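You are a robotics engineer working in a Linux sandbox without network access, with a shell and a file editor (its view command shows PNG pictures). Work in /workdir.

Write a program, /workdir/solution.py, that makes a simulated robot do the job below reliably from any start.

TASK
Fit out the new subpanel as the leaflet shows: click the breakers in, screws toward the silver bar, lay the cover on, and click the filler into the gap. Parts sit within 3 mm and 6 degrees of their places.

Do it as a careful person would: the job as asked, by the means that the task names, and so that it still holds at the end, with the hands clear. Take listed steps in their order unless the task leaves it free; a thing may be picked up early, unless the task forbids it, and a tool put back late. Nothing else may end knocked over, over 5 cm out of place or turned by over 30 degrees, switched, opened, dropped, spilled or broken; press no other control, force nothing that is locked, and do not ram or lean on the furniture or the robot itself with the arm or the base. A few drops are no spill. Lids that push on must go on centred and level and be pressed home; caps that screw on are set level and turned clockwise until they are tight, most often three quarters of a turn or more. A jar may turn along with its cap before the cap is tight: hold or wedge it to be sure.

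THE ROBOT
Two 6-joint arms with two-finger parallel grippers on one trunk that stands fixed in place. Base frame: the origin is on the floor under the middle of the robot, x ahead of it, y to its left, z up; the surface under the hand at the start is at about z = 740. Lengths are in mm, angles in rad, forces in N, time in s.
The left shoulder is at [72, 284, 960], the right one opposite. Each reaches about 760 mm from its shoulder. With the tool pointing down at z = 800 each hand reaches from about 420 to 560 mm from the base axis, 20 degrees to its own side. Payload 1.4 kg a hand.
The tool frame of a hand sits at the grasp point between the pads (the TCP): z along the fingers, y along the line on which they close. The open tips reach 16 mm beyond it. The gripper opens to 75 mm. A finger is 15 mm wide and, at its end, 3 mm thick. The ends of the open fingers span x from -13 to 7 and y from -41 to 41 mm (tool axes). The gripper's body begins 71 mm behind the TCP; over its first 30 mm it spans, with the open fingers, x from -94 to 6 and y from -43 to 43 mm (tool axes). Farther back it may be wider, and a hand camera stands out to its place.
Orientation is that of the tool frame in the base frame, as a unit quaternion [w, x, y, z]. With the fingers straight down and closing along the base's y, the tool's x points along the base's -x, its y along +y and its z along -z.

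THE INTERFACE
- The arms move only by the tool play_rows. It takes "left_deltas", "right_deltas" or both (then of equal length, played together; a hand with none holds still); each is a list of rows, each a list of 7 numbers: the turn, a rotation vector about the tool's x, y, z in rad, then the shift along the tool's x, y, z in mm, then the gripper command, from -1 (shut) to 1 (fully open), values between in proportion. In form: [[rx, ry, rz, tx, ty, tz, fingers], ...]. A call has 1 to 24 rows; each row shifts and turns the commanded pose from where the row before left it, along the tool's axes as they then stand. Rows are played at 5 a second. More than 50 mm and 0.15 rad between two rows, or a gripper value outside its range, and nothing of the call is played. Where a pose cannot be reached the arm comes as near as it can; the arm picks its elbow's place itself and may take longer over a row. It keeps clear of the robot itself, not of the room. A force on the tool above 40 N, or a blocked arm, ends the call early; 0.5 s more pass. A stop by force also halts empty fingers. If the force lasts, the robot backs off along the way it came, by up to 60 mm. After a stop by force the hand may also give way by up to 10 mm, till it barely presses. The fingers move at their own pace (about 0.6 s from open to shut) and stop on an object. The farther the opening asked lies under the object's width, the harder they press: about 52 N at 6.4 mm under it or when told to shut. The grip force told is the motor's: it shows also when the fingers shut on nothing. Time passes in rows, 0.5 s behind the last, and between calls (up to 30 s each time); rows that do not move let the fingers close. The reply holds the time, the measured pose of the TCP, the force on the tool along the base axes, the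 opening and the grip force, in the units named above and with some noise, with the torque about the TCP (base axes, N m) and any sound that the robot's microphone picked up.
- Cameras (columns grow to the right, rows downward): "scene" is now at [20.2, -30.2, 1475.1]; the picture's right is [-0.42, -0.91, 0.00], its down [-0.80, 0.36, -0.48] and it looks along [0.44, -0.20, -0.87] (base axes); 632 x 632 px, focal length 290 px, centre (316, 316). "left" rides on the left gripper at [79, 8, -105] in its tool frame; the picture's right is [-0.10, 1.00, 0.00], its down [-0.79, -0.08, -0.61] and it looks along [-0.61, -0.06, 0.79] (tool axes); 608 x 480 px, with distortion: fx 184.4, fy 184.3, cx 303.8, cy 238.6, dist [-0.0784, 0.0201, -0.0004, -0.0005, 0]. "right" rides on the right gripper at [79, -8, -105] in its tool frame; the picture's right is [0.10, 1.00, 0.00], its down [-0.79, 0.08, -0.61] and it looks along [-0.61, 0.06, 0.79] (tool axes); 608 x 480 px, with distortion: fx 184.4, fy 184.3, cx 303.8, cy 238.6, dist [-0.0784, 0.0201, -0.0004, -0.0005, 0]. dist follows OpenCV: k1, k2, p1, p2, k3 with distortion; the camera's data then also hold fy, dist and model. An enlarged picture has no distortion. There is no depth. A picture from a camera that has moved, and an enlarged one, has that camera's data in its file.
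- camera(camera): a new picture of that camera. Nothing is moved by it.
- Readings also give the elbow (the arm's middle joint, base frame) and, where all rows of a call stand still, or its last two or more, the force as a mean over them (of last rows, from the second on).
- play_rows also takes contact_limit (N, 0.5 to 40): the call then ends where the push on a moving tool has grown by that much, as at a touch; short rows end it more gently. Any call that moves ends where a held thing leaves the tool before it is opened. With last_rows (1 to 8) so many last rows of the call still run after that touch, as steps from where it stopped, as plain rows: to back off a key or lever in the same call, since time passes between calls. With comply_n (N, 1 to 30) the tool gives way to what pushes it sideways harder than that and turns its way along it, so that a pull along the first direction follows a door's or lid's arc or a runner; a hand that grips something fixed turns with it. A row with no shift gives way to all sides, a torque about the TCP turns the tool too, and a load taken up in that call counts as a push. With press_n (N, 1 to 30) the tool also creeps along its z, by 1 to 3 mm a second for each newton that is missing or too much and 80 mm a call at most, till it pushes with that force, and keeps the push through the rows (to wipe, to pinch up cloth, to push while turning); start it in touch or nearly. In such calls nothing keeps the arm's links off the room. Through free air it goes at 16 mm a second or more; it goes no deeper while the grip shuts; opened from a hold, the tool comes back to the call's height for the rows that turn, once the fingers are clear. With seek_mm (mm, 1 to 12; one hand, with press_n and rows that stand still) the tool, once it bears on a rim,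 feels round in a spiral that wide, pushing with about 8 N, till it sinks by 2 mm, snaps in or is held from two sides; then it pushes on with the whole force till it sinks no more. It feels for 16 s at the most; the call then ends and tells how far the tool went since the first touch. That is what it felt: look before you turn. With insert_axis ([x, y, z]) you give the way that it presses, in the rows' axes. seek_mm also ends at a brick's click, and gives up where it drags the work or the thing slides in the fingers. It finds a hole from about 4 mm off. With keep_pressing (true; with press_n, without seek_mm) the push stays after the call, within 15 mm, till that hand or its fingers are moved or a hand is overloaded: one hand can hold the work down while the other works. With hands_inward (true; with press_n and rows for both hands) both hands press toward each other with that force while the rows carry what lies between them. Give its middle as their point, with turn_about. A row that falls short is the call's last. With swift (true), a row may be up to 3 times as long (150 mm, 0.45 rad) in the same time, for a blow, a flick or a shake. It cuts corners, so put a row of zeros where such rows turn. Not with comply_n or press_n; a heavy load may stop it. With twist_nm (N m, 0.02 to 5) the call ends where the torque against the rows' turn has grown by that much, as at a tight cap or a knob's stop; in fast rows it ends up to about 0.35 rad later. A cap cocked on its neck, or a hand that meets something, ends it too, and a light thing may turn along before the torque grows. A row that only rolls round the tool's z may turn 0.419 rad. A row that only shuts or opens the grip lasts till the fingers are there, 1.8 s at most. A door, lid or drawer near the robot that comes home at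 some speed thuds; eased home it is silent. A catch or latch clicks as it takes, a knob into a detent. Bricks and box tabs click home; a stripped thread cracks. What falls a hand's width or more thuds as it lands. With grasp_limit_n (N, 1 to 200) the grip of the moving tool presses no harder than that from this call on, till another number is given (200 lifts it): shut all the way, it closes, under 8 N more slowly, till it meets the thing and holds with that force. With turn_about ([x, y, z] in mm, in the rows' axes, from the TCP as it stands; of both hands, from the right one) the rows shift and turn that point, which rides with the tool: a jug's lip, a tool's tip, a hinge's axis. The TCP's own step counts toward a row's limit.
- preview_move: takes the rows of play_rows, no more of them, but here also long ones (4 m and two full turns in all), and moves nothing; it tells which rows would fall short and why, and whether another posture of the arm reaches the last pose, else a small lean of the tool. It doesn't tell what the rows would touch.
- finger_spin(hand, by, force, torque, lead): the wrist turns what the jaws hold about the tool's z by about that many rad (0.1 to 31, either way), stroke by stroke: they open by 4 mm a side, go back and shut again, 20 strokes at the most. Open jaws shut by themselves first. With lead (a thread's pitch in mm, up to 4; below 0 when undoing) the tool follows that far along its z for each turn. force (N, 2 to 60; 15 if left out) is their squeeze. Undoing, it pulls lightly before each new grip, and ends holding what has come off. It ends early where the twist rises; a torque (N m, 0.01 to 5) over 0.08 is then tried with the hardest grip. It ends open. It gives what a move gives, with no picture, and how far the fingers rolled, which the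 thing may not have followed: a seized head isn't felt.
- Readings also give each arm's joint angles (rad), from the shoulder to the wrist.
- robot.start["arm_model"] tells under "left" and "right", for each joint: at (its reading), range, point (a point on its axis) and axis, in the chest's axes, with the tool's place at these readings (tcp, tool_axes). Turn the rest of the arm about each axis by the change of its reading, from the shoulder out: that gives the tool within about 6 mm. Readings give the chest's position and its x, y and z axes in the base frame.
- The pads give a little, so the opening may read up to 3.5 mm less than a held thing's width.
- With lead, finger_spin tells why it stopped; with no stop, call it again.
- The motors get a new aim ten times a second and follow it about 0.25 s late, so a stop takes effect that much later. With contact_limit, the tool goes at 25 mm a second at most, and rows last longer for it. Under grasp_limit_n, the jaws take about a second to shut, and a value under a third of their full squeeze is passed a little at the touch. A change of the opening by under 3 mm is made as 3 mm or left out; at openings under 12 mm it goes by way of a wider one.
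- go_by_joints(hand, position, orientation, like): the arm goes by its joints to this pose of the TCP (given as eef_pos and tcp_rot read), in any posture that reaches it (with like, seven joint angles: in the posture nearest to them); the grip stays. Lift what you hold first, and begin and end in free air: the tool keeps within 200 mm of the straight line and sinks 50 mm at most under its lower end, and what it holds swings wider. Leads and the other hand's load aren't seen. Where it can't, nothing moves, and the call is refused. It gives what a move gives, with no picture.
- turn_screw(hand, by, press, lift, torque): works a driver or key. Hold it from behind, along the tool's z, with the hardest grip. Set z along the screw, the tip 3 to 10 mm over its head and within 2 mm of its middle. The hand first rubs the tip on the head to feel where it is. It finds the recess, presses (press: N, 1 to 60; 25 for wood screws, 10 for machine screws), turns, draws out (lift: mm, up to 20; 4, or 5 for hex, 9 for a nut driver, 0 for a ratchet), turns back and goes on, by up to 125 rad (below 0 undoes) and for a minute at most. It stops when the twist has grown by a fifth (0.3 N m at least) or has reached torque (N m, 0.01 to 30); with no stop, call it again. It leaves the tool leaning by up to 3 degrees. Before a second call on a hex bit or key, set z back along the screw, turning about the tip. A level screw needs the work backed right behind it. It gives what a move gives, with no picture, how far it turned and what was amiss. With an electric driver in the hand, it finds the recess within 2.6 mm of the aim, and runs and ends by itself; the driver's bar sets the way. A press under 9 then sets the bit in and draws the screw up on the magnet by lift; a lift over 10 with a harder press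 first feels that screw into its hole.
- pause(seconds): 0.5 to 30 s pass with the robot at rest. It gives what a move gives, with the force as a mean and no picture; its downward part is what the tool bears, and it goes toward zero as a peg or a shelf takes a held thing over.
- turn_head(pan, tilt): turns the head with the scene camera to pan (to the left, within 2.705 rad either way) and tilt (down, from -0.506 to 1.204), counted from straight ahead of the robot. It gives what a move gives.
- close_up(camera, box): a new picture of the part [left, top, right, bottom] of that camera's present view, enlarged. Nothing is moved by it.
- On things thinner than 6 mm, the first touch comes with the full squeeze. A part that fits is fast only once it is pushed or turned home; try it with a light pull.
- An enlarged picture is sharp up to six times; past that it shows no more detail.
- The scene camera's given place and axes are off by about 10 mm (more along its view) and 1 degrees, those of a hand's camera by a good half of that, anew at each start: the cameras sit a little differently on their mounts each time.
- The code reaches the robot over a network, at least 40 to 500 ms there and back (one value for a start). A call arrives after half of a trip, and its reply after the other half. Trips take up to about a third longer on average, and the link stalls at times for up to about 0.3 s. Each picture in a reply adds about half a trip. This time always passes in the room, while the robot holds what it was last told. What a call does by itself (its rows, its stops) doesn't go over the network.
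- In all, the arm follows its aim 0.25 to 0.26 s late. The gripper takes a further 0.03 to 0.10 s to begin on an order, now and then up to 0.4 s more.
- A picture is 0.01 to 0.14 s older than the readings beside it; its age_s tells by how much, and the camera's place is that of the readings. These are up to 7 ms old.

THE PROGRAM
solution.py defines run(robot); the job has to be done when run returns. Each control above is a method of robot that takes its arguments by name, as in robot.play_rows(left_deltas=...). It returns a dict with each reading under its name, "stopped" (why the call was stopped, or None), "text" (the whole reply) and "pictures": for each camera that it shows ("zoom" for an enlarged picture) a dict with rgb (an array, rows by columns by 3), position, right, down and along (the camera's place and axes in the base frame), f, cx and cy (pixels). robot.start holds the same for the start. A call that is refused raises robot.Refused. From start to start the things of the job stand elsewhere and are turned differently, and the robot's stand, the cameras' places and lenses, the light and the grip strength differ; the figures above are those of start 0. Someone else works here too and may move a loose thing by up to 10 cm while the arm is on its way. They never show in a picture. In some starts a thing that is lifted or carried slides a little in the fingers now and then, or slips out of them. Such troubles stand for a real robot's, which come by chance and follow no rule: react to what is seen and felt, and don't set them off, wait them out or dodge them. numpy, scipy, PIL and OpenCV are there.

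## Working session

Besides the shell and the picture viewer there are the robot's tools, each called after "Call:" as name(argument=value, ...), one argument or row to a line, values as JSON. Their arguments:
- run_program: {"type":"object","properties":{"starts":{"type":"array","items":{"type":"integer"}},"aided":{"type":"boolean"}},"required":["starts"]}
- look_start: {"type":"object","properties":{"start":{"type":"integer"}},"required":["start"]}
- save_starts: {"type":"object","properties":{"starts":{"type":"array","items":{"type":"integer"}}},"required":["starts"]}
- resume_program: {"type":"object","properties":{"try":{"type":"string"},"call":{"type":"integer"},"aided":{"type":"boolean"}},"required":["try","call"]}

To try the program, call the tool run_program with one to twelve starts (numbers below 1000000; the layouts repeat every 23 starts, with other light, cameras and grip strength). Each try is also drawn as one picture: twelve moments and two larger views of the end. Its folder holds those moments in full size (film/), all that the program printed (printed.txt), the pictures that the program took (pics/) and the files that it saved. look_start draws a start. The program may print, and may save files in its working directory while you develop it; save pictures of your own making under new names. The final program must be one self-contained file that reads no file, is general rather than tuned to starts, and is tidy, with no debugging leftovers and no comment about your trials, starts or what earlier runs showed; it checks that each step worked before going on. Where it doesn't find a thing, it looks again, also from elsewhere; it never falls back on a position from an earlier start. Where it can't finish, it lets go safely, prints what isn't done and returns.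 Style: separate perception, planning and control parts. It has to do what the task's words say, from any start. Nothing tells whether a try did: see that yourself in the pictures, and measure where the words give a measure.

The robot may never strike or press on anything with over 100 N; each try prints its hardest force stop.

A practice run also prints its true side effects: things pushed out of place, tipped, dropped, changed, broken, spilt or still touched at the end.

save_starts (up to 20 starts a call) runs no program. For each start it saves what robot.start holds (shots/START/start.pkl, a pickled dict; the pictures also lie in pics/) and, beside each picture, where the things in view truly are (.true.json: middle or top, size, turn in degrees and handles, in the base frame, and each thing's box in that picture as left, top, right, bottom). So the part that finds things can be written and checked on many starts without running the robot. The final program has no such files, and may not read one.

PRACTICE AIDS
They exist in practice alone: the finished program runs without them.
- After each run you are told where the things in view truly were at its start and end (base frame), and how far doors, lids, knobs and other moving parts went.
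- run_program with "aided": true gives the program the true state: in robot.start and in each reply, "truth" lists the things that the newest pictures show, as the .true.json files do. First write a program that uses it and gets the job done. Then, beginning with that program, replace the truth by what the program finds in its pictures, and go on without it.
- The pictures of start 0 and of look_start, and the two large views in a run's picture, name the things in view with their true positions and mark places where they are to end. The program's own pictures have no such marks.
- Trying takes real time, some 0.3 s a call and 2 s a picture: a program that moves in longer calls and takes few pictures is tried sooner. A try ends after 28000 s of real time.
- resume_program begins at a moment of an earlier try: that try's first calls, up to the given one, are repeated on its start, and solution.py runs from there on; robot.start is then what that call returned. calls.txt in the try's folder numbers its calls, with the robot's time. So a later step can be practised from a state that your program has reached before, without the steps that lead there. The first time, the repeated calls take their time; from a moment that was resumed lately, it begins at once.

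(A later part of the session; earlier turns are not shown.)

```bash
cd /workdir; ls; wc -l src/*; cat src/a_geom.py src/b_kin.py src/c_track.py
```

```text
__pycache__
m.py
mk.sh
mont.py
pics
runs
shots
solution.py
src
start0
tmp
  112 src/a_geom.py
   96 src/b_kin.py
  336 src/c_track.py
   84 src/d_parts.py
   54 src/e2_colour.py
   51 src/e_hand.py
   83 src/f_belief.py
  171 src/g_robot.py
   99 src/h_eyes.py
   78 src/i_plan.py
  173 src/j_route.py
  139 src/k_survey.py
   96 src/l_push.py
  114 src/m_site.py
 1686 total
import itertools

import cv2
import numpy as np
from scipy.optimize import linear_sum_assignment
from scipy.spatial.transform import Rotation

# ======================================================================================
# Geometry
# ======================================================================================

EX, EY, EZ = np.eye(3)


def unit(v):
    v = np.asarray(v, float)
    return v / np.maximum(np.linalg.norm(v, axis=-1, keepdims=True), 1e-12)


def rot(vector):
    return Rotation.from_rotvec(vector).as_matrix()


def rotvec(matrix):
    return Rotation.from_matrix(matrix).as_rotvec()


def rot_x(degrees):
    return rot(np.radians(degrees) * EX)


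def rot_y(degrees):
    return rot(np.radians(degrees) * EY)


def rot_z(degrees):
    return rot(np.radians(degrees) * EZ)


def pose(R=None, p=None):
    T = np.eye(4)
    if R is not None:
        T[:3, :3] = R
    if p is not None:
        T[:3, 3] = p
    return T


HALF_TURN = pose(rot_z(180))
DOWN = rot_y(180)


def inv(T):
    return pose(T[:3, :3].T, -T[:3, :3].T @ T[:3, 3])


def apply(T, points):
    return np.asarray(points, float) @ T[:3, :3].T + T[:3, 3]


def shifted(T, step):
    """A pose, or a stack of them, moved without turning."""
    moved = np.array(T, float)
    moved[..., :3, 3] += step
    return moved


def raised(T, height):
    return shifted(T, height * EZ)


def gap(A, B):
    """Distance (mm) and angle (degrees) between two poses."""
    return (np.linalg.norm(A[:3, 3] - B[:3, 3]),
            np.degrees(np.linalg.norm(rotvec(A[:3, :3].T @ B[:3, :3]))))


def blend(A, B, t):
    turn = rotvec(A[:3, :3].T @ B[:3, :3])
    return pose(A[:3, :3] @ rot(turn * t), A[:3, 3] + t * (B[:3, 3] - A[:3, 3]))


def wrap(angle):
    return (angle + np.pi) % (2 * np.pi) - np.pi


def nudged(T, twist, pivot):
    """T shifted by twist[:3] and turned by twist[3:] about the pivot, both in the outer frame."""
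    R = rot(twist[3:])
    return pose(R, pivot + twist[:3] - R @ pivot) @ T


def spun(T, pivot, degrees):
    """T turned about the vertical through a point given in its own frame."""
    return nudged(T, np.r_[0, 0, 0, 0, 0, np.radians(degrees)], apply(T, pivot))


def heading(v):
    return np.degrees(np.arctan2(v[1], v[0]))


def twist_between(A, B, pivot):
    """The twist about the pivot that takes pose A to pose B."""
    R = B[:3, :3] @ A[:3, :3].T
    return np.concatenate([B[:3, 3] - pivot - R @ (A[:3, 3] - pivot), rotvec(R)])


def transport(lever):
    """The matrix that restates a twist about a point that lies one lever further."""
    M = np.eye(6)
    M[:3, 3:] = np.cross(np.eye(3), lever).T
    return M
# ======================================================================================
# Kinematics
# ======================================================================================

def signed_angle(a, b, axis):
    return np.arctan2(np.sum(np.cross(a, b) * axis, -1), np.sum(a * b, -1))


class Kinematics:
    """One arm: a base yaw, three parallel pitch joints, a wrist yaw and a roll."""

    JOINTS = [0, 1, 3, 4, 5, 6]

    def __init__(self, model, chest):
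        pick = lambda key: np.array(model[key], float)[self.JOINTS]
        self.q0, self.limits = pick("at"), pick("range")
        self.points = pick("point") + chest
        self.axes = unit(pick("axis"))
        u, _, vt = np.linalg.svd(np.array(model["tool_axes"], float).T)
        self.tool0 = pose(u @ vt, np.array(model["tcp"]) + chest)
        base, shoulder, elbow, wrist, yaw, roll = self.points
        self.base = base
        normal = self.axes[1]
        radial = np.cross(normal, EZ)
        centre = roll + self.axes[5] * ((yaw - roll) @ self.axes[5])
        self.centre_in_tool = apply(inv(self.tool0), centre)
        flat = lambda v: np.array([v @ radial, v[2]])
        slope = lambda v: np.arctan2(-v[1], v[0])
        self.shoulder = np.array([(shoulder - base) @ radial, shoulder[2]])
        links = [flat(elbow - shoulder), flat(wrist - elbow), flat(centre - wrist)]
        self.lengths = [np.linalg.norm(v) for v in links]
        self.reference = np.zeros(6)
        self.signs = np.ones(6)
        stem = unit(centre - wrist)
        self.signs[0] = self.axes[0][2]
        self.signs[4] = np.sign(self.axes[4] @ np.cross(stem, normal))
        self.signs[5] = np.sign(self.axes[5] @ self.tool0[:3, 2])
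        self.reference = self.inverse(self.tool0[None], raw=True)[0][0]

    def frames(self, q):
        """Motion of each link away from the model's own posture, for a stack of postures."""
        turns = (np.asarray(q) - self.q0)[..., None] * self.axes
        steps = np.tile(np.eye(4), turns.shape[:-1] + (1, 1))
        steps[..., :3, :3] = rot(turns.reshape(-1, 3)).reshape(turns.shape + (3,))
        steps[..., :3, 3] = self.points - np.einsum("...kij,kj->...ki", steps[..., :3, :3], self.points)
        for k in range(1, 6):
            steps[..., k, :, :] = steps[..., k - 1, :, :] @ steps[..., k, :, :]
        return steps

    def forward(self, q):
        return self.frames(q)[..., -1, :, :] @ self.tool0

    def jacobian(self, q):
        """Shift of the tool (3 rows) and its turn (3 rows) for each joint."""
        frames = self.frames(q)
        axes = np.einsum("kij,kj->ki", frames[:, :3, :3], self.axes)
        points = np.einsum("kij,kj->ki", frames[:, :3, :3], self.points) + frames[:, :3, 3]
        return np.concatenate([np.cross(axes, (frames[-1] @ self.tool0)[:3, 3] - points), axes], 1).T

    def inverse(self, poses, raw=False):
        """Elbow-up joint angles, spare reach (mm) and skeleton for a stack of poses."""
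        R, p = poses[:, :3, :3], poses[:, :3, 3]
        centre = p + R @ self.centre_in_tool
        away = centre - self.base
        azimuth = np.arctan2(away[:, 1], away[:, 0])
        radial = np.stack([np.cos(azimuth), np.sin(azimuth), 0 * azimuth], -1)
        normal = np.cross(EZ, radial)
        along = R[:, :, 2]
        sideways = np.sum(along * normal, -1)
        stem = unit(along - sideways[:, None] * normal)
        wrist = centre - self.lengths[2] * stem
        r = np.sum((wrist - self.base) * radial, -1) - self.shoulder[0]
        h = wrist[:, 2] - self.shoulder[1]
        a, b = self.lengths[:2]
        span = np.hypot(r, h)
        d = np.clip(span, abs(a - b) + 1, a + b - 1e-6)
        upper = np.arctan2(-h, r) - np.arccos((a * a + d * d - b * b) / (2 * a * d))
        bend = np.pi - np.arccos((a * a + b * b - d * d) / (2 * a * b))
        pitch = np.arctan2(-stem[:, 2], np.sum(stem * radial, -1))
        hinge = np.cross(stem, normal)
        angles = np.stack([azimuth, upper, bend, wrap(pitch - upper - bend),
                           np.arcsin(np.clip(sideways, -1, 1)),
                           signed_angle(-hinge, R[:, :, 0], along)], -1)
        if raw:
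            return angles, None
        change = angles - self.reference
        q = self.q0 + self.signs * change
        q[:, 5] = wrap(q[:, 5])
        shoulder = self.base + radial * self.shoulder[0]
        shoulder[:, 2] = self.shoulder[1]
        elbow = shoulder + a * (radial * np.cos(upper)[:, None] - EZ * np.sin(upper)[:, None])
        return q, a + b - span, np.stack([shoulder, elbow, wrist, centre], 1)

    def spare_turn(self, q):
        """Least distance (rad) of any joint from its stop."""
        return np.minimum(q - self.limits[:, 0], self.limits[:, 1] - q).min(-1)
# ======================================================================================
# Perception: pictures, shapes and the fitting of a shape's edges to a picture
# ======================================================================================

EDGE_WORTH = 0.15


class View:
    """A picture and the camera that took it."""

    def __init__(self, picture, T=None):
        self.rgb = picture["rgb"]
        self.height, self.width = self.rgb.shape[:2]
        self.f = np.array([picture["f"], picture.get("fy", picture["f"])], float)
        self.centre = np.array([picture["cx"], picture["cy"]], float) - 0.5
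        self.dist = np.array(picture.get("dist", np.zeros(5)), float)
        u, _, vt = np.linalg.svd(np.stack([picture[k] for k in ("right", "down", "along")], 1))
        self.told = pose(u @ vt, picture["position"])
        self.T = self.told if T is None else T
        self.tone = cv2.GaussianBlur(np.log(self.rgb.astype(np.float32) + 24), (0, 0), 0.7)

    def pixels(self, local):
        """Pixels of points given in the camera's own frame."""
        xy = local[..., :2] / np.maximum(local[..., 2:], 1e-3)
        if self.dist.any():
            k1, k2, p1, p2, _ = self.dist
            x, y = xy[..., 0], xy[..., 1]
            r2 = x * x + y * y
            scale = 1 + k1 * r2 + k2 * r2 * r2
            xy = np.stack([x * scale + 2 * p1 * x * y + p2 * (r2 + 2 * x * x),
                           y * scale + p1 * (r2 + 2 * y * y) + 2 * p2 * x * y], -1)
        return xy * self.f + self.centre

    def project(self, points):
        return self.pixels(apply(inv(self.T), points))

    def inside(self, pixels, margin=2):
        return ((pixels >= margin) & (pixels <= np.array([self.width, self.height]) - 1 - margin)).all(-1)

    def on_plane(self, pixels, height):
        """Where the rays through undistorted pixels meet a level plane."""
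        xy = (np.asarray(pixels, float) - self.centre) / self.f
        rays = np.concatenate([xy, np.ones_like(xy[..., :1])], -1) @ self.T[:3, :3].T
        return self.T[:3, 3] + rays * (height - self.T[2, 3]) / rays[..., 2:]

    def sample(self, image, pixels):
        flat = np.asarray(pixels, np.float32).reshape(-1, 2)
        rows = -(-len(flat) // 1024)
        grid = np.resize(flat, (max(rows, 1), 1024, 2))
        values = cv2.remap(image, grid, None, cv2.INTER_LINEAR, borderMode=cv2.BORDER_REPLICATE)
        values = values.reshape(grid.shape[0] * 1024, -1)[:len(flat)]
        return values.reshape(np.shape(pixels)[:-1] + image.shape[2:])


class Block:
    """A box with edges bevelled along x, y, z. Trust weighs its edges in a fit; at 0 it only hides."""

    def __init__(self, x, y, z, bevel=0.0, trust=1.0, frame=None):
        self.low, self.high = np.array([x, y, z], float).T
        self.bevel, self.trust = np.broadcast_to(bevel, 3), trust
        self.frame = np.eye(4) if frame is None else frame
        self.middle = apply(self.frame, (self.low + self.high) / 2)
        self.half = (self.high - self.low) / 2
        self.axes = self.frame[:3, :3]

    def moved(self, T):
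        return Block(*np.stack([self.low, self.high], 1), self.bevel, self.trust, T @ self.frame)

    def depth(self, points):
        """Signed distance of points from the box."""
        d = np.abs((points - self.middle) @ self.axes) - self.half
        return np.linalg.norm(np.maximum(d, 0), axis=-1) + np.minimum(d.max(-1), 0)

    def planes(self):
        normals = np.concatenate([self.axes.T, -self.axes.T])
        return np.column_stack([normals, normals @ self.middle + np.tile(self.half, 2)])

    def corners(self):
        signs = np.array([[a, b, c] for a in (-1, 1) for b in (-1, 1) for c in (-1, 1)])
        return self.middle + (signs * self.half) @ self.axes.T

    def skin(self, step, inset):
        """Points spread over the faces, and the normal at each."""
        points, normals = [], []
        for k, sign in itertools.product(range(3), (1, -1)):
            lines = [np.linspace(inset - h, h - inset, 2 + int(2 * h / step)) for h in self.half]
            lines[k] = [sign * self.half[k]]
            points.append(np.stack(np.meshgrid(*lines), -1).reshape(-1, 3) @ self.axes.T + self.middle)
            normals.append(np.tile(sign * self.axes[:, k], (len(points[-1]), 1)))
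        return np.concatenate(points), np.concatenate(normals)


def patch(x, y, z, tint=(0, 0, 0), trust=1.0, side=1):
    """The outline of a flat mark; the one of x, y, z that is a single number names its plane.

    The tint tells in which colours the mark outshines its ground, where that is known.
    """
    spans = [np.broadcast_to(np.array(v, float), 2) for v in (x, y, z)]
    flat = int(np.argmin([abs(s[1] - s[0]) for s in spans]))
    a, b = [(flat + 1) % 3, (flat + 2) % 3][::side]
    corners = np.zeros((4, 3))
    corners[:, flat] = spans[flat][0]
    corners[:, a], corners[:, b] = spans[a][[0, 1, 1, 0]], spans[b][[0, 0, 1, 1]]
    return [(corners[k], corners[(k + 1) % 4], side * np.eye(3)[flat], trust, unit(tint)) for k in range(4)]


class Shape:
    """A rigid thing made of blocks and marks, with points spread along its edges."""

    def __init__(self, blocks, marks=(), spacing=4.0):
        self.blocks, self.marks, self.spacing = blocks, list(marks), spacing
        self.solids = np.array([b.planes() for b in blocks])
        self.corners = np.concatenate([b.corners() for b in blocks])
        self.middle = (self.corners.min(0) + self.corners.max(0)) / 2
        rows = []
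        for block in blocks:
            if block.trust:
                rows += [row + (np.zeros(3),) for row in self.block_edges(block)]
        for start, end, normal, trust, tint in marks:
            rows += [(p, unit(end - start), normal, normal, 0, trust, tint) for p in self.spread(start, end)]
        self.points, self.tangents, self.face_a, self.face_b, self.bevel, self.trust, self.tints = (
            np.array(column, float) for column in zip(*rows))

    def joined(self, other, T):
        """This shape with another fixed to it at pose T."""
        marks = [(*apply(T, [a, b]), T[:3, :3] @ normal, *rest) for a, b, normal, *rest in other.marks]
        return Shape(self.blocks + [b.moved(T) for b in other.blocks], self.marks + marks, self.spacing)

    def spread(self, start, end):
        count = max(1, round(np.linalg.norm(end - start) / self.spacing))
        return start + np.outer((np.arange(count) + 0.5) / count, end - start)

    def depth(self, points):
        return np.min([b.depth(points) for b in self.blocks], 0)

    def block_edges(self, block):
        rows = []
        for k in range(3):
            i, j = (k + 1) % 3, (k + 2) % 3
            along = block.axes[:, k]
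            if block.half[k] < 2:
                continue
            for a in (block.axes[:, i], -block.axes[:, i]):
                for b in (block.axes[:, j], -block.axes[:, j]):
                    middle = block.middle + a * block.half[i] + b * block.half[j]
                    points = self.spread(middle - along * block.half[k], middle + along * block.half[k])
                    beside_a, beside_b, beyond = (self.depth(points + 0.2 * d) < 0 for d in (a - b, b - a, a + b))
                    for p, sa, sb, sc in zip(points, beside_a, beside_b, beyond):
                        if not (sa or sb or sc):
                            rows.append((p, along, a, b, block.bevel[k], block.trust))
                        elif sc and sa != sb:
                            face = a if sb else b
                            rows.append((p + 0.05 * (face - (b if sb else a)), along, face, face, 0, 0.3 * block.trust))
        return rows

    def edges_seen(self, eye, solids=None):
        """Indices, places and weights of the edge points that an eye in the shape's frame sees."""
        toward = unit(eye - self.points)
        a, b = np.sum(toward * self.face_a, 1), np.sum(toward * self.face_b, 1)
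        front = np.maximum(a, b) > 0.03
        both = np.minimum(a, b) > 0.03
        share = np.where(both, 0.5, ((a > b) == (a + b > 0)).astype(float))[:, None]
        points = self.points - self.bevel[:, None] * (share * self.face_a + (1 - share) * self.face_b)
        index = np.flatnonzero(front)
        starts = (self.points + 0.15 * (self.face_a + self.face_b))[index]
        hidden = blocked(starts, eye, self.solids)
        if solids is not None and len(solids):
            hidden |= blocked(starts, eye, solids)
        index = index[~hidden]
        weights = self.trust * np.where(both & (self.bevel > 0), 0.5, 1.0)
        return index, points[index], weights[index]


def moved_solids(solids, T, grow=0.0):
    normals = solids[..., :3] @ T[:3, :3].T
    return np.concatenate([normals, (solids[..., 3] + normals @ T[:3, 3] + grow)[..., None]], -1)


def blocked(points, eye, solids):
    """Whether the line from each point to the eye runs through one of the convex solids."""
    normals, offsets = solids[..., :3].astype(np.float32), solids[..., 3].astype(np.float32)
    out_start = np.einsum("skd,pd->psk", normals, points.astype(np.float32), optimize=True) - offsets
    out_eye = normals @ eye.astype(np.float32) - offsets
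    change = out_start - out_eye
    t = out_start / np.where(np.abs(change) < 1e-6, 1e-6, change)
    enter = np.where(change > -1e-6, t, 0).max(-1)
    leave = np.where(change <= -1e-6, t, 1).min(-1)
    return (np.maximum(enter, 0) < np.minimum(leave, 1)).any(-1)


def saturate(contrast):
    return contrast ** 2 / (contrast ** 2 + 0.14 ** 2)


class Edges:
    """The visible edge points of a shape at one pose, and the picture's edges across each."""

    def __init__(self, view, shape, T, reach, solids=None):
        self.view = view
        to_shape = inv(T)
        others = None if solids is None or not len(solids) else moved_solids(solids, to_shape)
        index, points, weights = shape.edges_seen(apply(to_shape, view.T[:3, 3]), others)
        local = inv(view.T) @ T
        here = apply(local, points)
        pixels = view.pixels(here)
        along = view.pixels(apply(local, points + 0.5 * shape.tangents[index])) - pixels
        length = 2 * shape.spacing * np.linalg.norm(along, axis=1)
        keep = (here[:, 2] > 25) & view.inside(pixels) & (length > 0.8)
        self.tints, self.points, self.pixels = shape.tints[index[keep]], points[keep], pixels[keep]
        self.weights = weights[keep] * np.minimum(length[keep] / 4, 1)
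        self.along, self.length = unit(along[keep]), length[keep]
        self.across = self.along[:, ::-1] * [-1, 1]
        self.reach = reach

    def search(self, choices=4):
        """Offsets (px) and strengths (0 to 1) of the strongest edges across each point."""
        steps = np.arange(-self.reach - 2, self.reach + 3, dtype=float)
        spread = np.linspace(-0.5, 0.5, 5) * np.clip(self.length, 3, 12)[:, None]
        grid = (self.pixels[:, None, None] + steps[:, None, None] * self.across[:, None, None]
                + spread[:, None, :, None] * self.along[:, None, None])
        profile = np.sort(self.view.sample(self.view.tone, grid), 2)[:, :, 1:-1].mean(2)
        slope = self.contrast(profile[:, :-2] - profile[:, 2:])
        left, middle, right = slope[:, :-2], slope[:, 1:-1], slope[:, 2:]
        peaks = np.where((middle > left) & (middle >= right), middle, 0)
        shift = 0.5 * (left - right) / np.minimum(left - 2 * middle + right, -1e-6)
        best = np.argsort(-peaks, 1)[:, :choices]
        offsets = np.take_along_axis(steps[2:-2] + np.clip(shift, -0.5, 0.5), best, 1)
        peaks = np.take_along_axis(peaks, best, 1)
        return offsets, saturate(peaks)

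    def contrast(self, steps):
        """How much each point's steps in tone look like the edge expected there."""
        tinted = np.maximum(np.einsum("psc,pc->ps", steps, self.tints), 0)
        return np.where(self.tints.any(1)[:, None], tinted, np.linalg.norm(steps, axis=-1))

    def ratings(self, poses):
        """The share of these points that lie on an edge of the picture, for each of some poses nearby."""
        pixels = np.stack([self.view.project(apply(T, self.points)) for T in poses], 1)
        side = lambda k: self.view.sample(self.view.tone, pixels + k * self.across[:, None])
        strength = saturate(self.contrast(side(-1) - side(1))) * self.view.inside(pixels)
        return self.weights @ strength / max(self.weights.sum(), 1e-9)

    def offsets(self, T):
        return np.sum((self.view.project(apply(T, self.points)) - self.pixels) * self.across, 1)


class Fit:
    """A fitted pose, with the share of the shape's edges found: in all, and in the worst direction."""

    def __init__(self, T, step, information, score=0.0, least=0.0):
        self.T, self.step, self.information, self.score, self.least = T, step, information, score, least
        self.merit = score - 0.004 * step @ step


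def fit_shape(view, shape, T, freedom, reaches=(12, 5, 3), solids=None, pivot=None, prior=None):
    """Refine a pose. The rows of freedom are the allowed shifts and turns, each one spread long."""
    prior = T if prior is None else prior
    pivot = apply(prior, shape.middle) if pivot is None else pivot
    place = lambda x: nudged(prior, x @ freedom, pivot)
    x = np.linalg.lstsq(freedom.T, twist_between(prior, T, pivot), rcond=None)[0]
    identity = np.eye(len(x))
    for reach in reaches:
        edges = Edges(view, shape, place(x), reach, solids)
        if edges.weights.sum() < 4:
            return Fit(prior, 0 * x, identity)
        found, strength = edges.search()
        J = np.stack([edges.offsets(place(x + 1e-2 * e)) / 1e-2 for e in identity], 1)
        weights = edges.weights * EDGE_WORTH
        start = x.copy()
        for width in np.geomspace(0.55 * reach, max(0.2 * reach, 0.7), 7):
            miss = found - (J @ (x - start))[:, None]
            belief = strength * np.exp(-0.5 * (miss / width) ** 2)
            share = belief / (belief.sum(1, keepdims=True) + 0.15) * weights[:, None] / min(width, 2) ** 2
            information = (J.T * share.sum(1)) @ J + identity
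            x = x + np.linalg.solve(information, J.T @ (share * miss).sum(1) - x)
    miss = found - (J @ (x - start))[:, None]
    support = (strength * np.exp(-0.5 * (miss / 1.3) ** 2)).max(1) * edges.weights
    met, sought = ((edges.across.T * w) @ edges.across for w in (support, edges.weights))
    least = np.linalg.eigvals(np.linalg.solve(sought + np.eye(2), met)).real.min()
    return Fit(place(x), x, information, support.sum() / edges.weights.sum(), least)


def freedom(shift=(0, 0, 0), turn=(0, 0, 0), axes=np.eye(3)):
    """Allowed shifts (mm) along and turns (degrees) about the columns of axes."""
    shift, turn = np.broadcast_to(shift, 3), np.radians(np.broadcast_to(turn, 3))
    rows = [np.r_[s * a, 0, 0, 0] for s, a in zip(shift, axes.T) if s]
    return np.array(rows + [np.r_[0, 0, 0, t * a] for t, a in zip(turn, axes.T) if t])


class EdgeMaps:
    """A shrunk picture's edges sorted by direction, to try many poses of a shape quickly."""

    BINS = 12

    def __init__(self, view, shrink):
        self.view, self.shrink = view, shrink
        small = cv2.GaussianBlur(view.tone, (0, 0), 0.35 * shrink)[::shrink, ::shrink]
        dx, dy = cv2.Sobel(small, -1, 1, 0) / 4, cv2.Sobel(small, -1, 0, 1) / 4
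        xx, yy, xy = (dx * dx).sum(2), (dy * dy).sum(2), (dx * dy).sum(2)
        power = np.hypot(xx - yy, 2 * xy)
        direction = np.arctan2(2 * xy, xx - yy)
        strength = power / (power + 0.2 ** 2)
        self.maps = np.array([
            cv2.GaussianBlur(strength * np.maximum(np.cos(direction - 2 * np.pi * k / self.BINS), 0) ** 3,
                             (0, 0), 0.8) for k in range(self.BINS)], np.float32)

    def erase(self, points):
        """Leave out the edges within the outline of some points."""
        mask = np.zeros(self.maps.shape[1:], np.uint8)
        outline = cv2.convexHull(np.round(self.view.project(points) / self.shrink).astype(np.int32))
        self.maps[:, cv2.fillConvexPoly(mask, outline, 1) > 0] = 0

    def best_shifts(self, shape, poses, span, solids=None, normal=None):
        """Each pose, slid by up to span pixels to where it fits best, with its score; best first."""
        view, n = self.view, int(np.ceil(span / self.shrink))
        padded = np.pad(self.maps, ((0, 0), (n, n + 1), (n, n + 1)))
        windows = np.lib.stride_tricks.sliding_window_view(padded, (2 * n + 1, 2 * n + 1), (1, 2))
        results = []
        for T in poses:
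            edges = Edges(view, shape, T, 0, solids)
            if edges.weights.sum() < 4:
                continue
            every = slice(None, None, 1 + len(edges.points) // 300)
            column, row = np.round(edges.pixels[every] / self.shrink).astype(int).T
            angle = np.arctan2(edges.across[every, 1], edges.across[every, 0])
            bins = np.round(angle / np.pi * self.BINS).astype(int) % self.BINS
            weights = edges.weights[every].astype(np.float32)
            scores = np.tensordot(weights / weights.sum(), windows[bins, row, column], 1)
            dv, du = np.unravel_index(scores.argmax(), scores.shape)
            middle = apply(T, edges.points.mean(0))
            plane = view.T[:3, 2] if normal is None else normal
            sideways = np.linalg.svd(plane[None])[2][1:]
            per_mm = view.project(middle + sideways) - view.project(middle)
            step = np.linalg.solve(per_mm.T, (np.array([du, dv]) - n) * self.shrink) @ sideways
            results.append((float(scores.max()), shifted(T, step)))
        return sorted(results, key=lambda r: -r[0])
```

```bash
cd /workdir; cat src/d_parts.py src/e_hand.py src/e2_colour.py src/f_belief.py
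```

```text
# ======================================================================================
# The parts of the job, each in its own frame (z up from its base)
# ======================================================================================

TABLE = 740.0
PITCH = 25.4
SLOT_FLOOR, SLOT_LINE = 17.0, 15.0
LEAFLET = {1.5: "double", 3: "twenty", 4: "fifteen", 5: "ground fault", 6: "twenty",
           8: "fifteen", 9: "fifteen", 10: "twenty"}
GAP_SLOT = 7


def sym(half):
    return (-half, half)


def slot_x(number):
    return (number - 5.5) * PITCH


def resting(shape, R, spot=(0, 0)):
    """The pose in which a shape, turned by R, rests on the table with its middle over a spot."""
    middle, lowest = R @ shape.middle, (shape.corners @ R.T)[:, 2].min()
    return pose(R, [spot[0] - middle[0], spot[1] - middle[1], TABLE - lowest])


def panel_shape():
    """x runs from slot 1 to slot 10, y from the silver bar to the copper bar."""
    X, Y, H, wall = 152.9, 100.3, 69.0, 1.5
    blocks = [Block(sym(X), (-Y, wall - Y), (0, H)), Block(sym(X), (Y - wall, Y), (0, H)),
              Block((-X, wall - X), sym(Y), (0, H)), Block((X - wall, X), sym(Y), (0, H)),
              Block(sym(X), sym(Y), (0, 2), trust=0),
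              Block(sym(132), (-28, 56), (2, SLOT_FLOOR), trust=0),
              Block(sym(131), (-30, -25.9), (2, 27), trust=0), Block(sym(131), (55.8, 60), (2, 27), trust=0),
              Block(sym(100.2), (-76.1, -64.1), (2, 15.2), trust=0.7)]
    blocks += [Block((x - 10.9, x + 10.9), (62.3, 85.9), (2, 27.2), trust=0.7) for x in (-40, 40)]
    marks = patch(sym(125.2), (32.8, 51.1), SLOT_FLOOR + 0.1, tint=(3, 1, 0))
    for number in range(1, 11):
        x = slot_x(number)
        marks += patch((x - 10.8, x + 10.8), (-14.1, 16), SLOT_FLOOR + 0.1, tint=(1, 1, 1))
        blocks.append(Block((x - 0.5, x + 0.5), (34.7, 49.2), (SLOT_FLOOR, 28.8), trust=0.6))
    return Shape(blocks, marks, 5.0)


def breaker_shape(half):
    """x across the poles, y from the screw end to the notched end."""
    blocks = [Block(sym(half), sym(38), (0, 52), bevel=(0.2, 1.2, 0.2)),
              Block(sym(half), sym(21), (52, 64), bevel=(0.4, 1.2, 0.2)),
              Block(sym(half - 6), (-7.4, 1.4), (64, 75), bevel=0.4)]
    marks = []
    for x in ([0] if half < 20 else sym(PITCH / 2)):
        marks += patch((x - 4.5, x + 4.5), -38.05, (29, 39), side=-1)
    return Shape(blocks, marks, 3.0)


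def cover_shape():
    """Laid out like the panel beneath it."""
    X, near, far, wall, plate, top = 131.4, -8.9, 39.4, 1.5, 9.5, 21.3
    blocks = [Block(sym(157), (-105, near + wall), (0, plate)), Block(sym(157), (far - wall, 105), (0, plate)),
              Block((-157, wall - X), sym(105), (0, plate)), Block((X - wall, 157), sym(105), (0, plate)),
              Block(sym(X), (near, near + wall), (plate, top)), Block(sym(X), (far - wall, far), (plate, top)),
              Block((-X, wall - X), (near, far), (plate, top)), Block((X - wall, X), (near, far), (plate, top))]
    return Shape(blocks, patch(sym(86), (-89, -21), plate + 0.1, tint=(1, 0.6, -1.5), trust=1.5), 5.0)


def filler_shape():
    return Shape([Block(sym(12.2), sym(21.2), (0, 8), trust=0.6), Block(sym(12.5), sym(25), (8, 10)),
                  Block(sym(6), sym(12.8), (10, 20), bevel=1.0)], spacing=2.0)


def leaflet_shape():
    """The sheet lies in the plane z = 0, with its stand behind it."""
    return Shape([Block(sym(212), (0, 300), (-100, 0), trust=0)], patch(sym(212), (0, 300), 0.1, tint=(1, 1, 1)), 6.0)


def finger_outline(opening):
    """The fingers' outline as the hand's own camera sees it, in the tool frame."""
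    line = np.array([(-45.6, 2.13, -34.76), (-16.27, 0.15, -2.26), (-5.81, -0.08, 8.32), (-1.94, -0.08, 11.88),
                     (7.59, 0.04, 12.31), (7.96, 2.83, 13.19), (8.03, 7.83, -14.9), (8.3, 14.47, -31.33),
                     (7.74, 20.87, -45.55)]) + [0, opening / 2, 0]
    facing = np.array([0.6, 0, -0.8])
    marks = [(a * flip, b * flip, facing, 1.0, np.zeros(3))
             for flip in ([1, 1, 1], [1, -1, 1]) for a, b in zip(line, line[1:])]
    return Shape([Block(sym(1), sym(1), (500, 501), trust=0)], marks, 1.5)
# ======================================================================================
# The hand and the arm as spheres, for clearance
# ======================================================================================

OPEN = 75.0
TIP = 15.0
PAD = np.array([3.0, 0.0, TIP - 5])


def finger_back(z):
    """Where a finger's slanted edge lies along the tool's x."""
    return np.interp(z, (-52, -35, -2, 8, 14), (-92, -52, -18, -7, -3))


def finger_spheres():
    """x, y beyond the pad, z and radius of the spheres that fill one finger."""
    spheres = []
    for z in (13.5, 10.5, 7, 3, -2, -8, -15, -23, -32, -42, -52):
        radius = np.interp(z, (-52, -32, -15, 13.5), (13, 8, 4.5, 1.5))
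        back = finger_back(z)
        count = int(np.ceil((8 - back - 2 * radius) / (1.6 * radius + 1))) + 1
        spheres += [(x, radius, z, radius) for x in np.linspace(back + radius, 8 - radius, count)]
    return np.array(spheres)


FINGER = finger_spheres()
HAND_BODY = np.array([(x, y, -78, 13) for x in (-83, -57, -31, -5) for y in (-32, 0, 32)]
                     + [(-44, 0, -105, 33), (-80, 0, -100, 17), (-44, 0, -135, 35), (-44, 0, -178, 58)]
                     + [(x, 0, -112, 10) for x in (0, 20, 40, 60)] + [(86, 0, -111, 25)], float)


def hand_spheres(opening):
    finger = FINGER + [0, opening / 2, 0, 0]
    return np.concatenate([finger, finger * [1, -1, 1, 1], HAND_BODY])


def link_spheres(skeleton):
    """Spheres along upper arm and forearm for a stack of skeletons."""
    shoulder, elbow, wrist = (skeleton[:, k, None] for k in range(3))
    t = np.linspace(0, 1, 5)[:, None]
    centres = np.concatenate([shoulder + t[2:-1] * (elbow - shoulder), elbow + t * (wrist - elbow)], 1)
    return centres, np.array([55, 55, 62, 52, 48, 48, 52], float)


def hand_solids(opening):
    """Convex solids that hold the fingers and their rail, as planes in the tool frame."""
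    finger = np.array([[0, -1, 0, 0.5], [1, 0, 0, 9], [0, 0, 1, 15], [0, 0, -1, 75],
                       [-0.62, 0, 0.78, 12.5], [0, 0.92, 0.39, 9]])
    finger[:, 3] += finger[:, 1] * opening / 2
    rail = Block((-100, 10), sym(max(45, opening / 2 + 30)), (-90, -58)).planes()
    return np.array([finger, finger * [1, -1, 1, 1], rail])
# ======================================================================================
# Perception: colours
# ======================================================================================

# Redness and greenness of the toggle against the body, and the body's brightness against the table.
COLOURS = {"twenty": (0.9, -0.3, -0.1), "fifteen": (-0.6, 0.0, -0.7),
           "ground fault": (0.0, 0.0, 0.4), "double": (-0.1, 0.45, -0.75)}


def skin_pixels(view, shape, T, block, solids, step, inset):
    """Pixels spread over what is seen of one block of a shape."""
    points, normals = block.skin(step, inset)
    eye = apply(inv(T), view.T[:3, 3])
    seen = (np.sum(normals * unit(eye - points), 1) > 0.15) & ~blocked(points + 0.2 * normals, eye, shape.solids)
    if len(solids):
        seen &= ~blocked(apply(T, points), view.T[:3, 3], solids)
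    pixels = view.project(apply(T, points[seen]))
    return pixels[view.inside(pixels)]


def body_tones(view, shape, T, solids):
    """The tone of a part's first block, and that of the table round it."""
    pixels = skin_pixels(view, shape, T, shape.blocks[0], solids, 4, 2)
    radius = 0.7 * np.linalg.norm(np.ptp(shape.corners, axis=0))
    ring = np.array([rot_z(a) @ [radius, 0, 0] for a in range(0, 360, 12)]) + [*apply(T, shape.middle)[:2], TABLE]
    ground = np.median(view.sample(view.tone, view.project(ring)), 0)
    return (np.median(view.sample(view.tone, pixels), 0) if len(pixels) else ground), ground


def read_toggle(view, shape, T, solids):
    """The toggle's tone, and how much (-1 to 1) its place speaks for T against T reversed."""
    poses, toggle = [T, T @ HALF_TURN], shape.blocks[2]
    shared, own = [], []
    for mine, other in (poses, poses[::-1]):
        pixels = skin_pixels(view, shape, mine, toggle, solids, 1.2, 0.8)
        outline = cv2.convexHull(view.project(apply(other, toggle.corners())).astype(np.float32))
        both = np.array([cv2.pointPolygonTest(outline, p.tolist(), False) > 0 for p in pixels], bool)
        if min(both.sum(), (~both).sum()) < 3:
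            return None, 0.0
        tones = view.sample(view.tone, pixels)
        shared.append(tones[both])
        own.append(tones[~both])
    tone = np.median(np.concatenate(shared), 0)
    as_is, reverse = (np.linalg.norm((t - tone) @ (np.eye(3) - 0.25), axis=1).mean() for t in own)
    return tone, (reverse - as_is) / (reverse + as_is + 0.15)


def colour_misfits(view, shape, T, solids):
    """How badly a breaker's colours suit each kind."""
    body, ground = body_tones(view, shape, T, solids)
    toggle = read_toggle(view, shape, T, solids)[0]
    red, green, blue = np.full(3, np.nan) if toggle is None else toggle - body
    seen = np.array([red - blue, green - (red + blue) / 2, np.mean(body - ground)])
    return {kind: np.nansum(np.log1p(((seen - expected) / [0.3, 0.2, 0.25]) ** 2)) for kind, expected in COLOURS.items()}
# ======================================================================================
# Perception: what is believed about the places of things and the errors of the readings
# ======================================================================================

class Belief:
    """One Gaussian over all unknowns; each owner keeps the indices of its own."""

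    def __init__(self):
        self.mean, self.cov = np.zeros(0), np.zeros((0, 0))

    def add(self, spreads, mean=0.0):
        part = np.arange(len(spreads)) + len(self.mean)
        self.mean, self.cov = np.pad(self.mean, (0, len(part))), np.pad(self.cov, (0, len(part)))
        self.fade(part, 0.0, spreads)
        self.mean[part] = mean
        return part

    def fade(self, part, keep, spreads):
        """Keep only a share of what was known about some unknowns."""
        self.mean[part] *= keep
        self.cov[part] *= keep
        self.cov[:, part] *= keep
        self.cov[part, part] += (1 - keep ** 2) * np.square(spreads)

    def relation(self, sensor, thing, noise):
        """How the thing's pose as seen by the sensor depends on the unknowns, and its freedom."""
        H = np.zeros((6, len(self.mean)))
        H[:, sensor.part] = -sensor.errors(thing.middle)
        H[np.ix_([0, 1, 5], thing.part)] = np.eye(3)
        return H, np.linalg.cholesky(H @ self.cov @ H.T + np.diag(np.square(noise))).T

    def absorb(self, H, spread, step, information):
        """Take in a fit that was made with the freedom that relation gave."""
        gain = self.cov @ H.T @ np.linalg.inv(spread)
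        self.mean += gain @ step
        self.cov -= gain @ (np.eye(6) - np.linalg.inv(information)) @ gain.T


class Thing:
    """Something that rests on the level. Its place is unknown until it is put."""

    def __init__(self, belief, kind, shape):
        self.belief, self.kind, self.shape = belief, kind, shape
        self.part, self.anchor = belief.add(np.zeros(3)), None

    def put(self, T, shift=20.0, turn=8.0):
        self.anchor = T
        self.belief.fade(self.part, 0.0, [shift, shift, np.radians(turn)])

    def loosen(self, shift, turn):
        self.belief.cov[self.part, self.part] += np.square([shift, shift, np.radians(turn)])

    @property
    def T(self):
        x, y, yaw = self.belief.mean[self.part]
        return nudged(self.anchor, np.array([x, y, 0, 0, 0, yaw]), apply(self.anchor, self.shape.middle))

    @property
    def middle(self):
        return apply(self.T, self.shape.middle)

    @property
    def corners(self):
        return apply(self.T, self.shape.corners)

    def examine(self, view, solids):
        """Learn from a picture what its outline does not tell."""


class Breaker(Thing):
    """Its two ends look alike but for the toggle, which sits nearer to the screw."""

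    def __init__(self, belief, kind, shape):
        super().__init__(belief, kind, shape)
        self.sureness = 0.0

    def reverse(self):
        self.anchor, self.sureness = self.anchor @ HALF_TURN, -self.sureness

    def examine(self, view, solids):
        self.sureness += read_toggle(view, self.shape, self.T, solids)[1]
        if self.sureness < 0:
            self.reverse()
```

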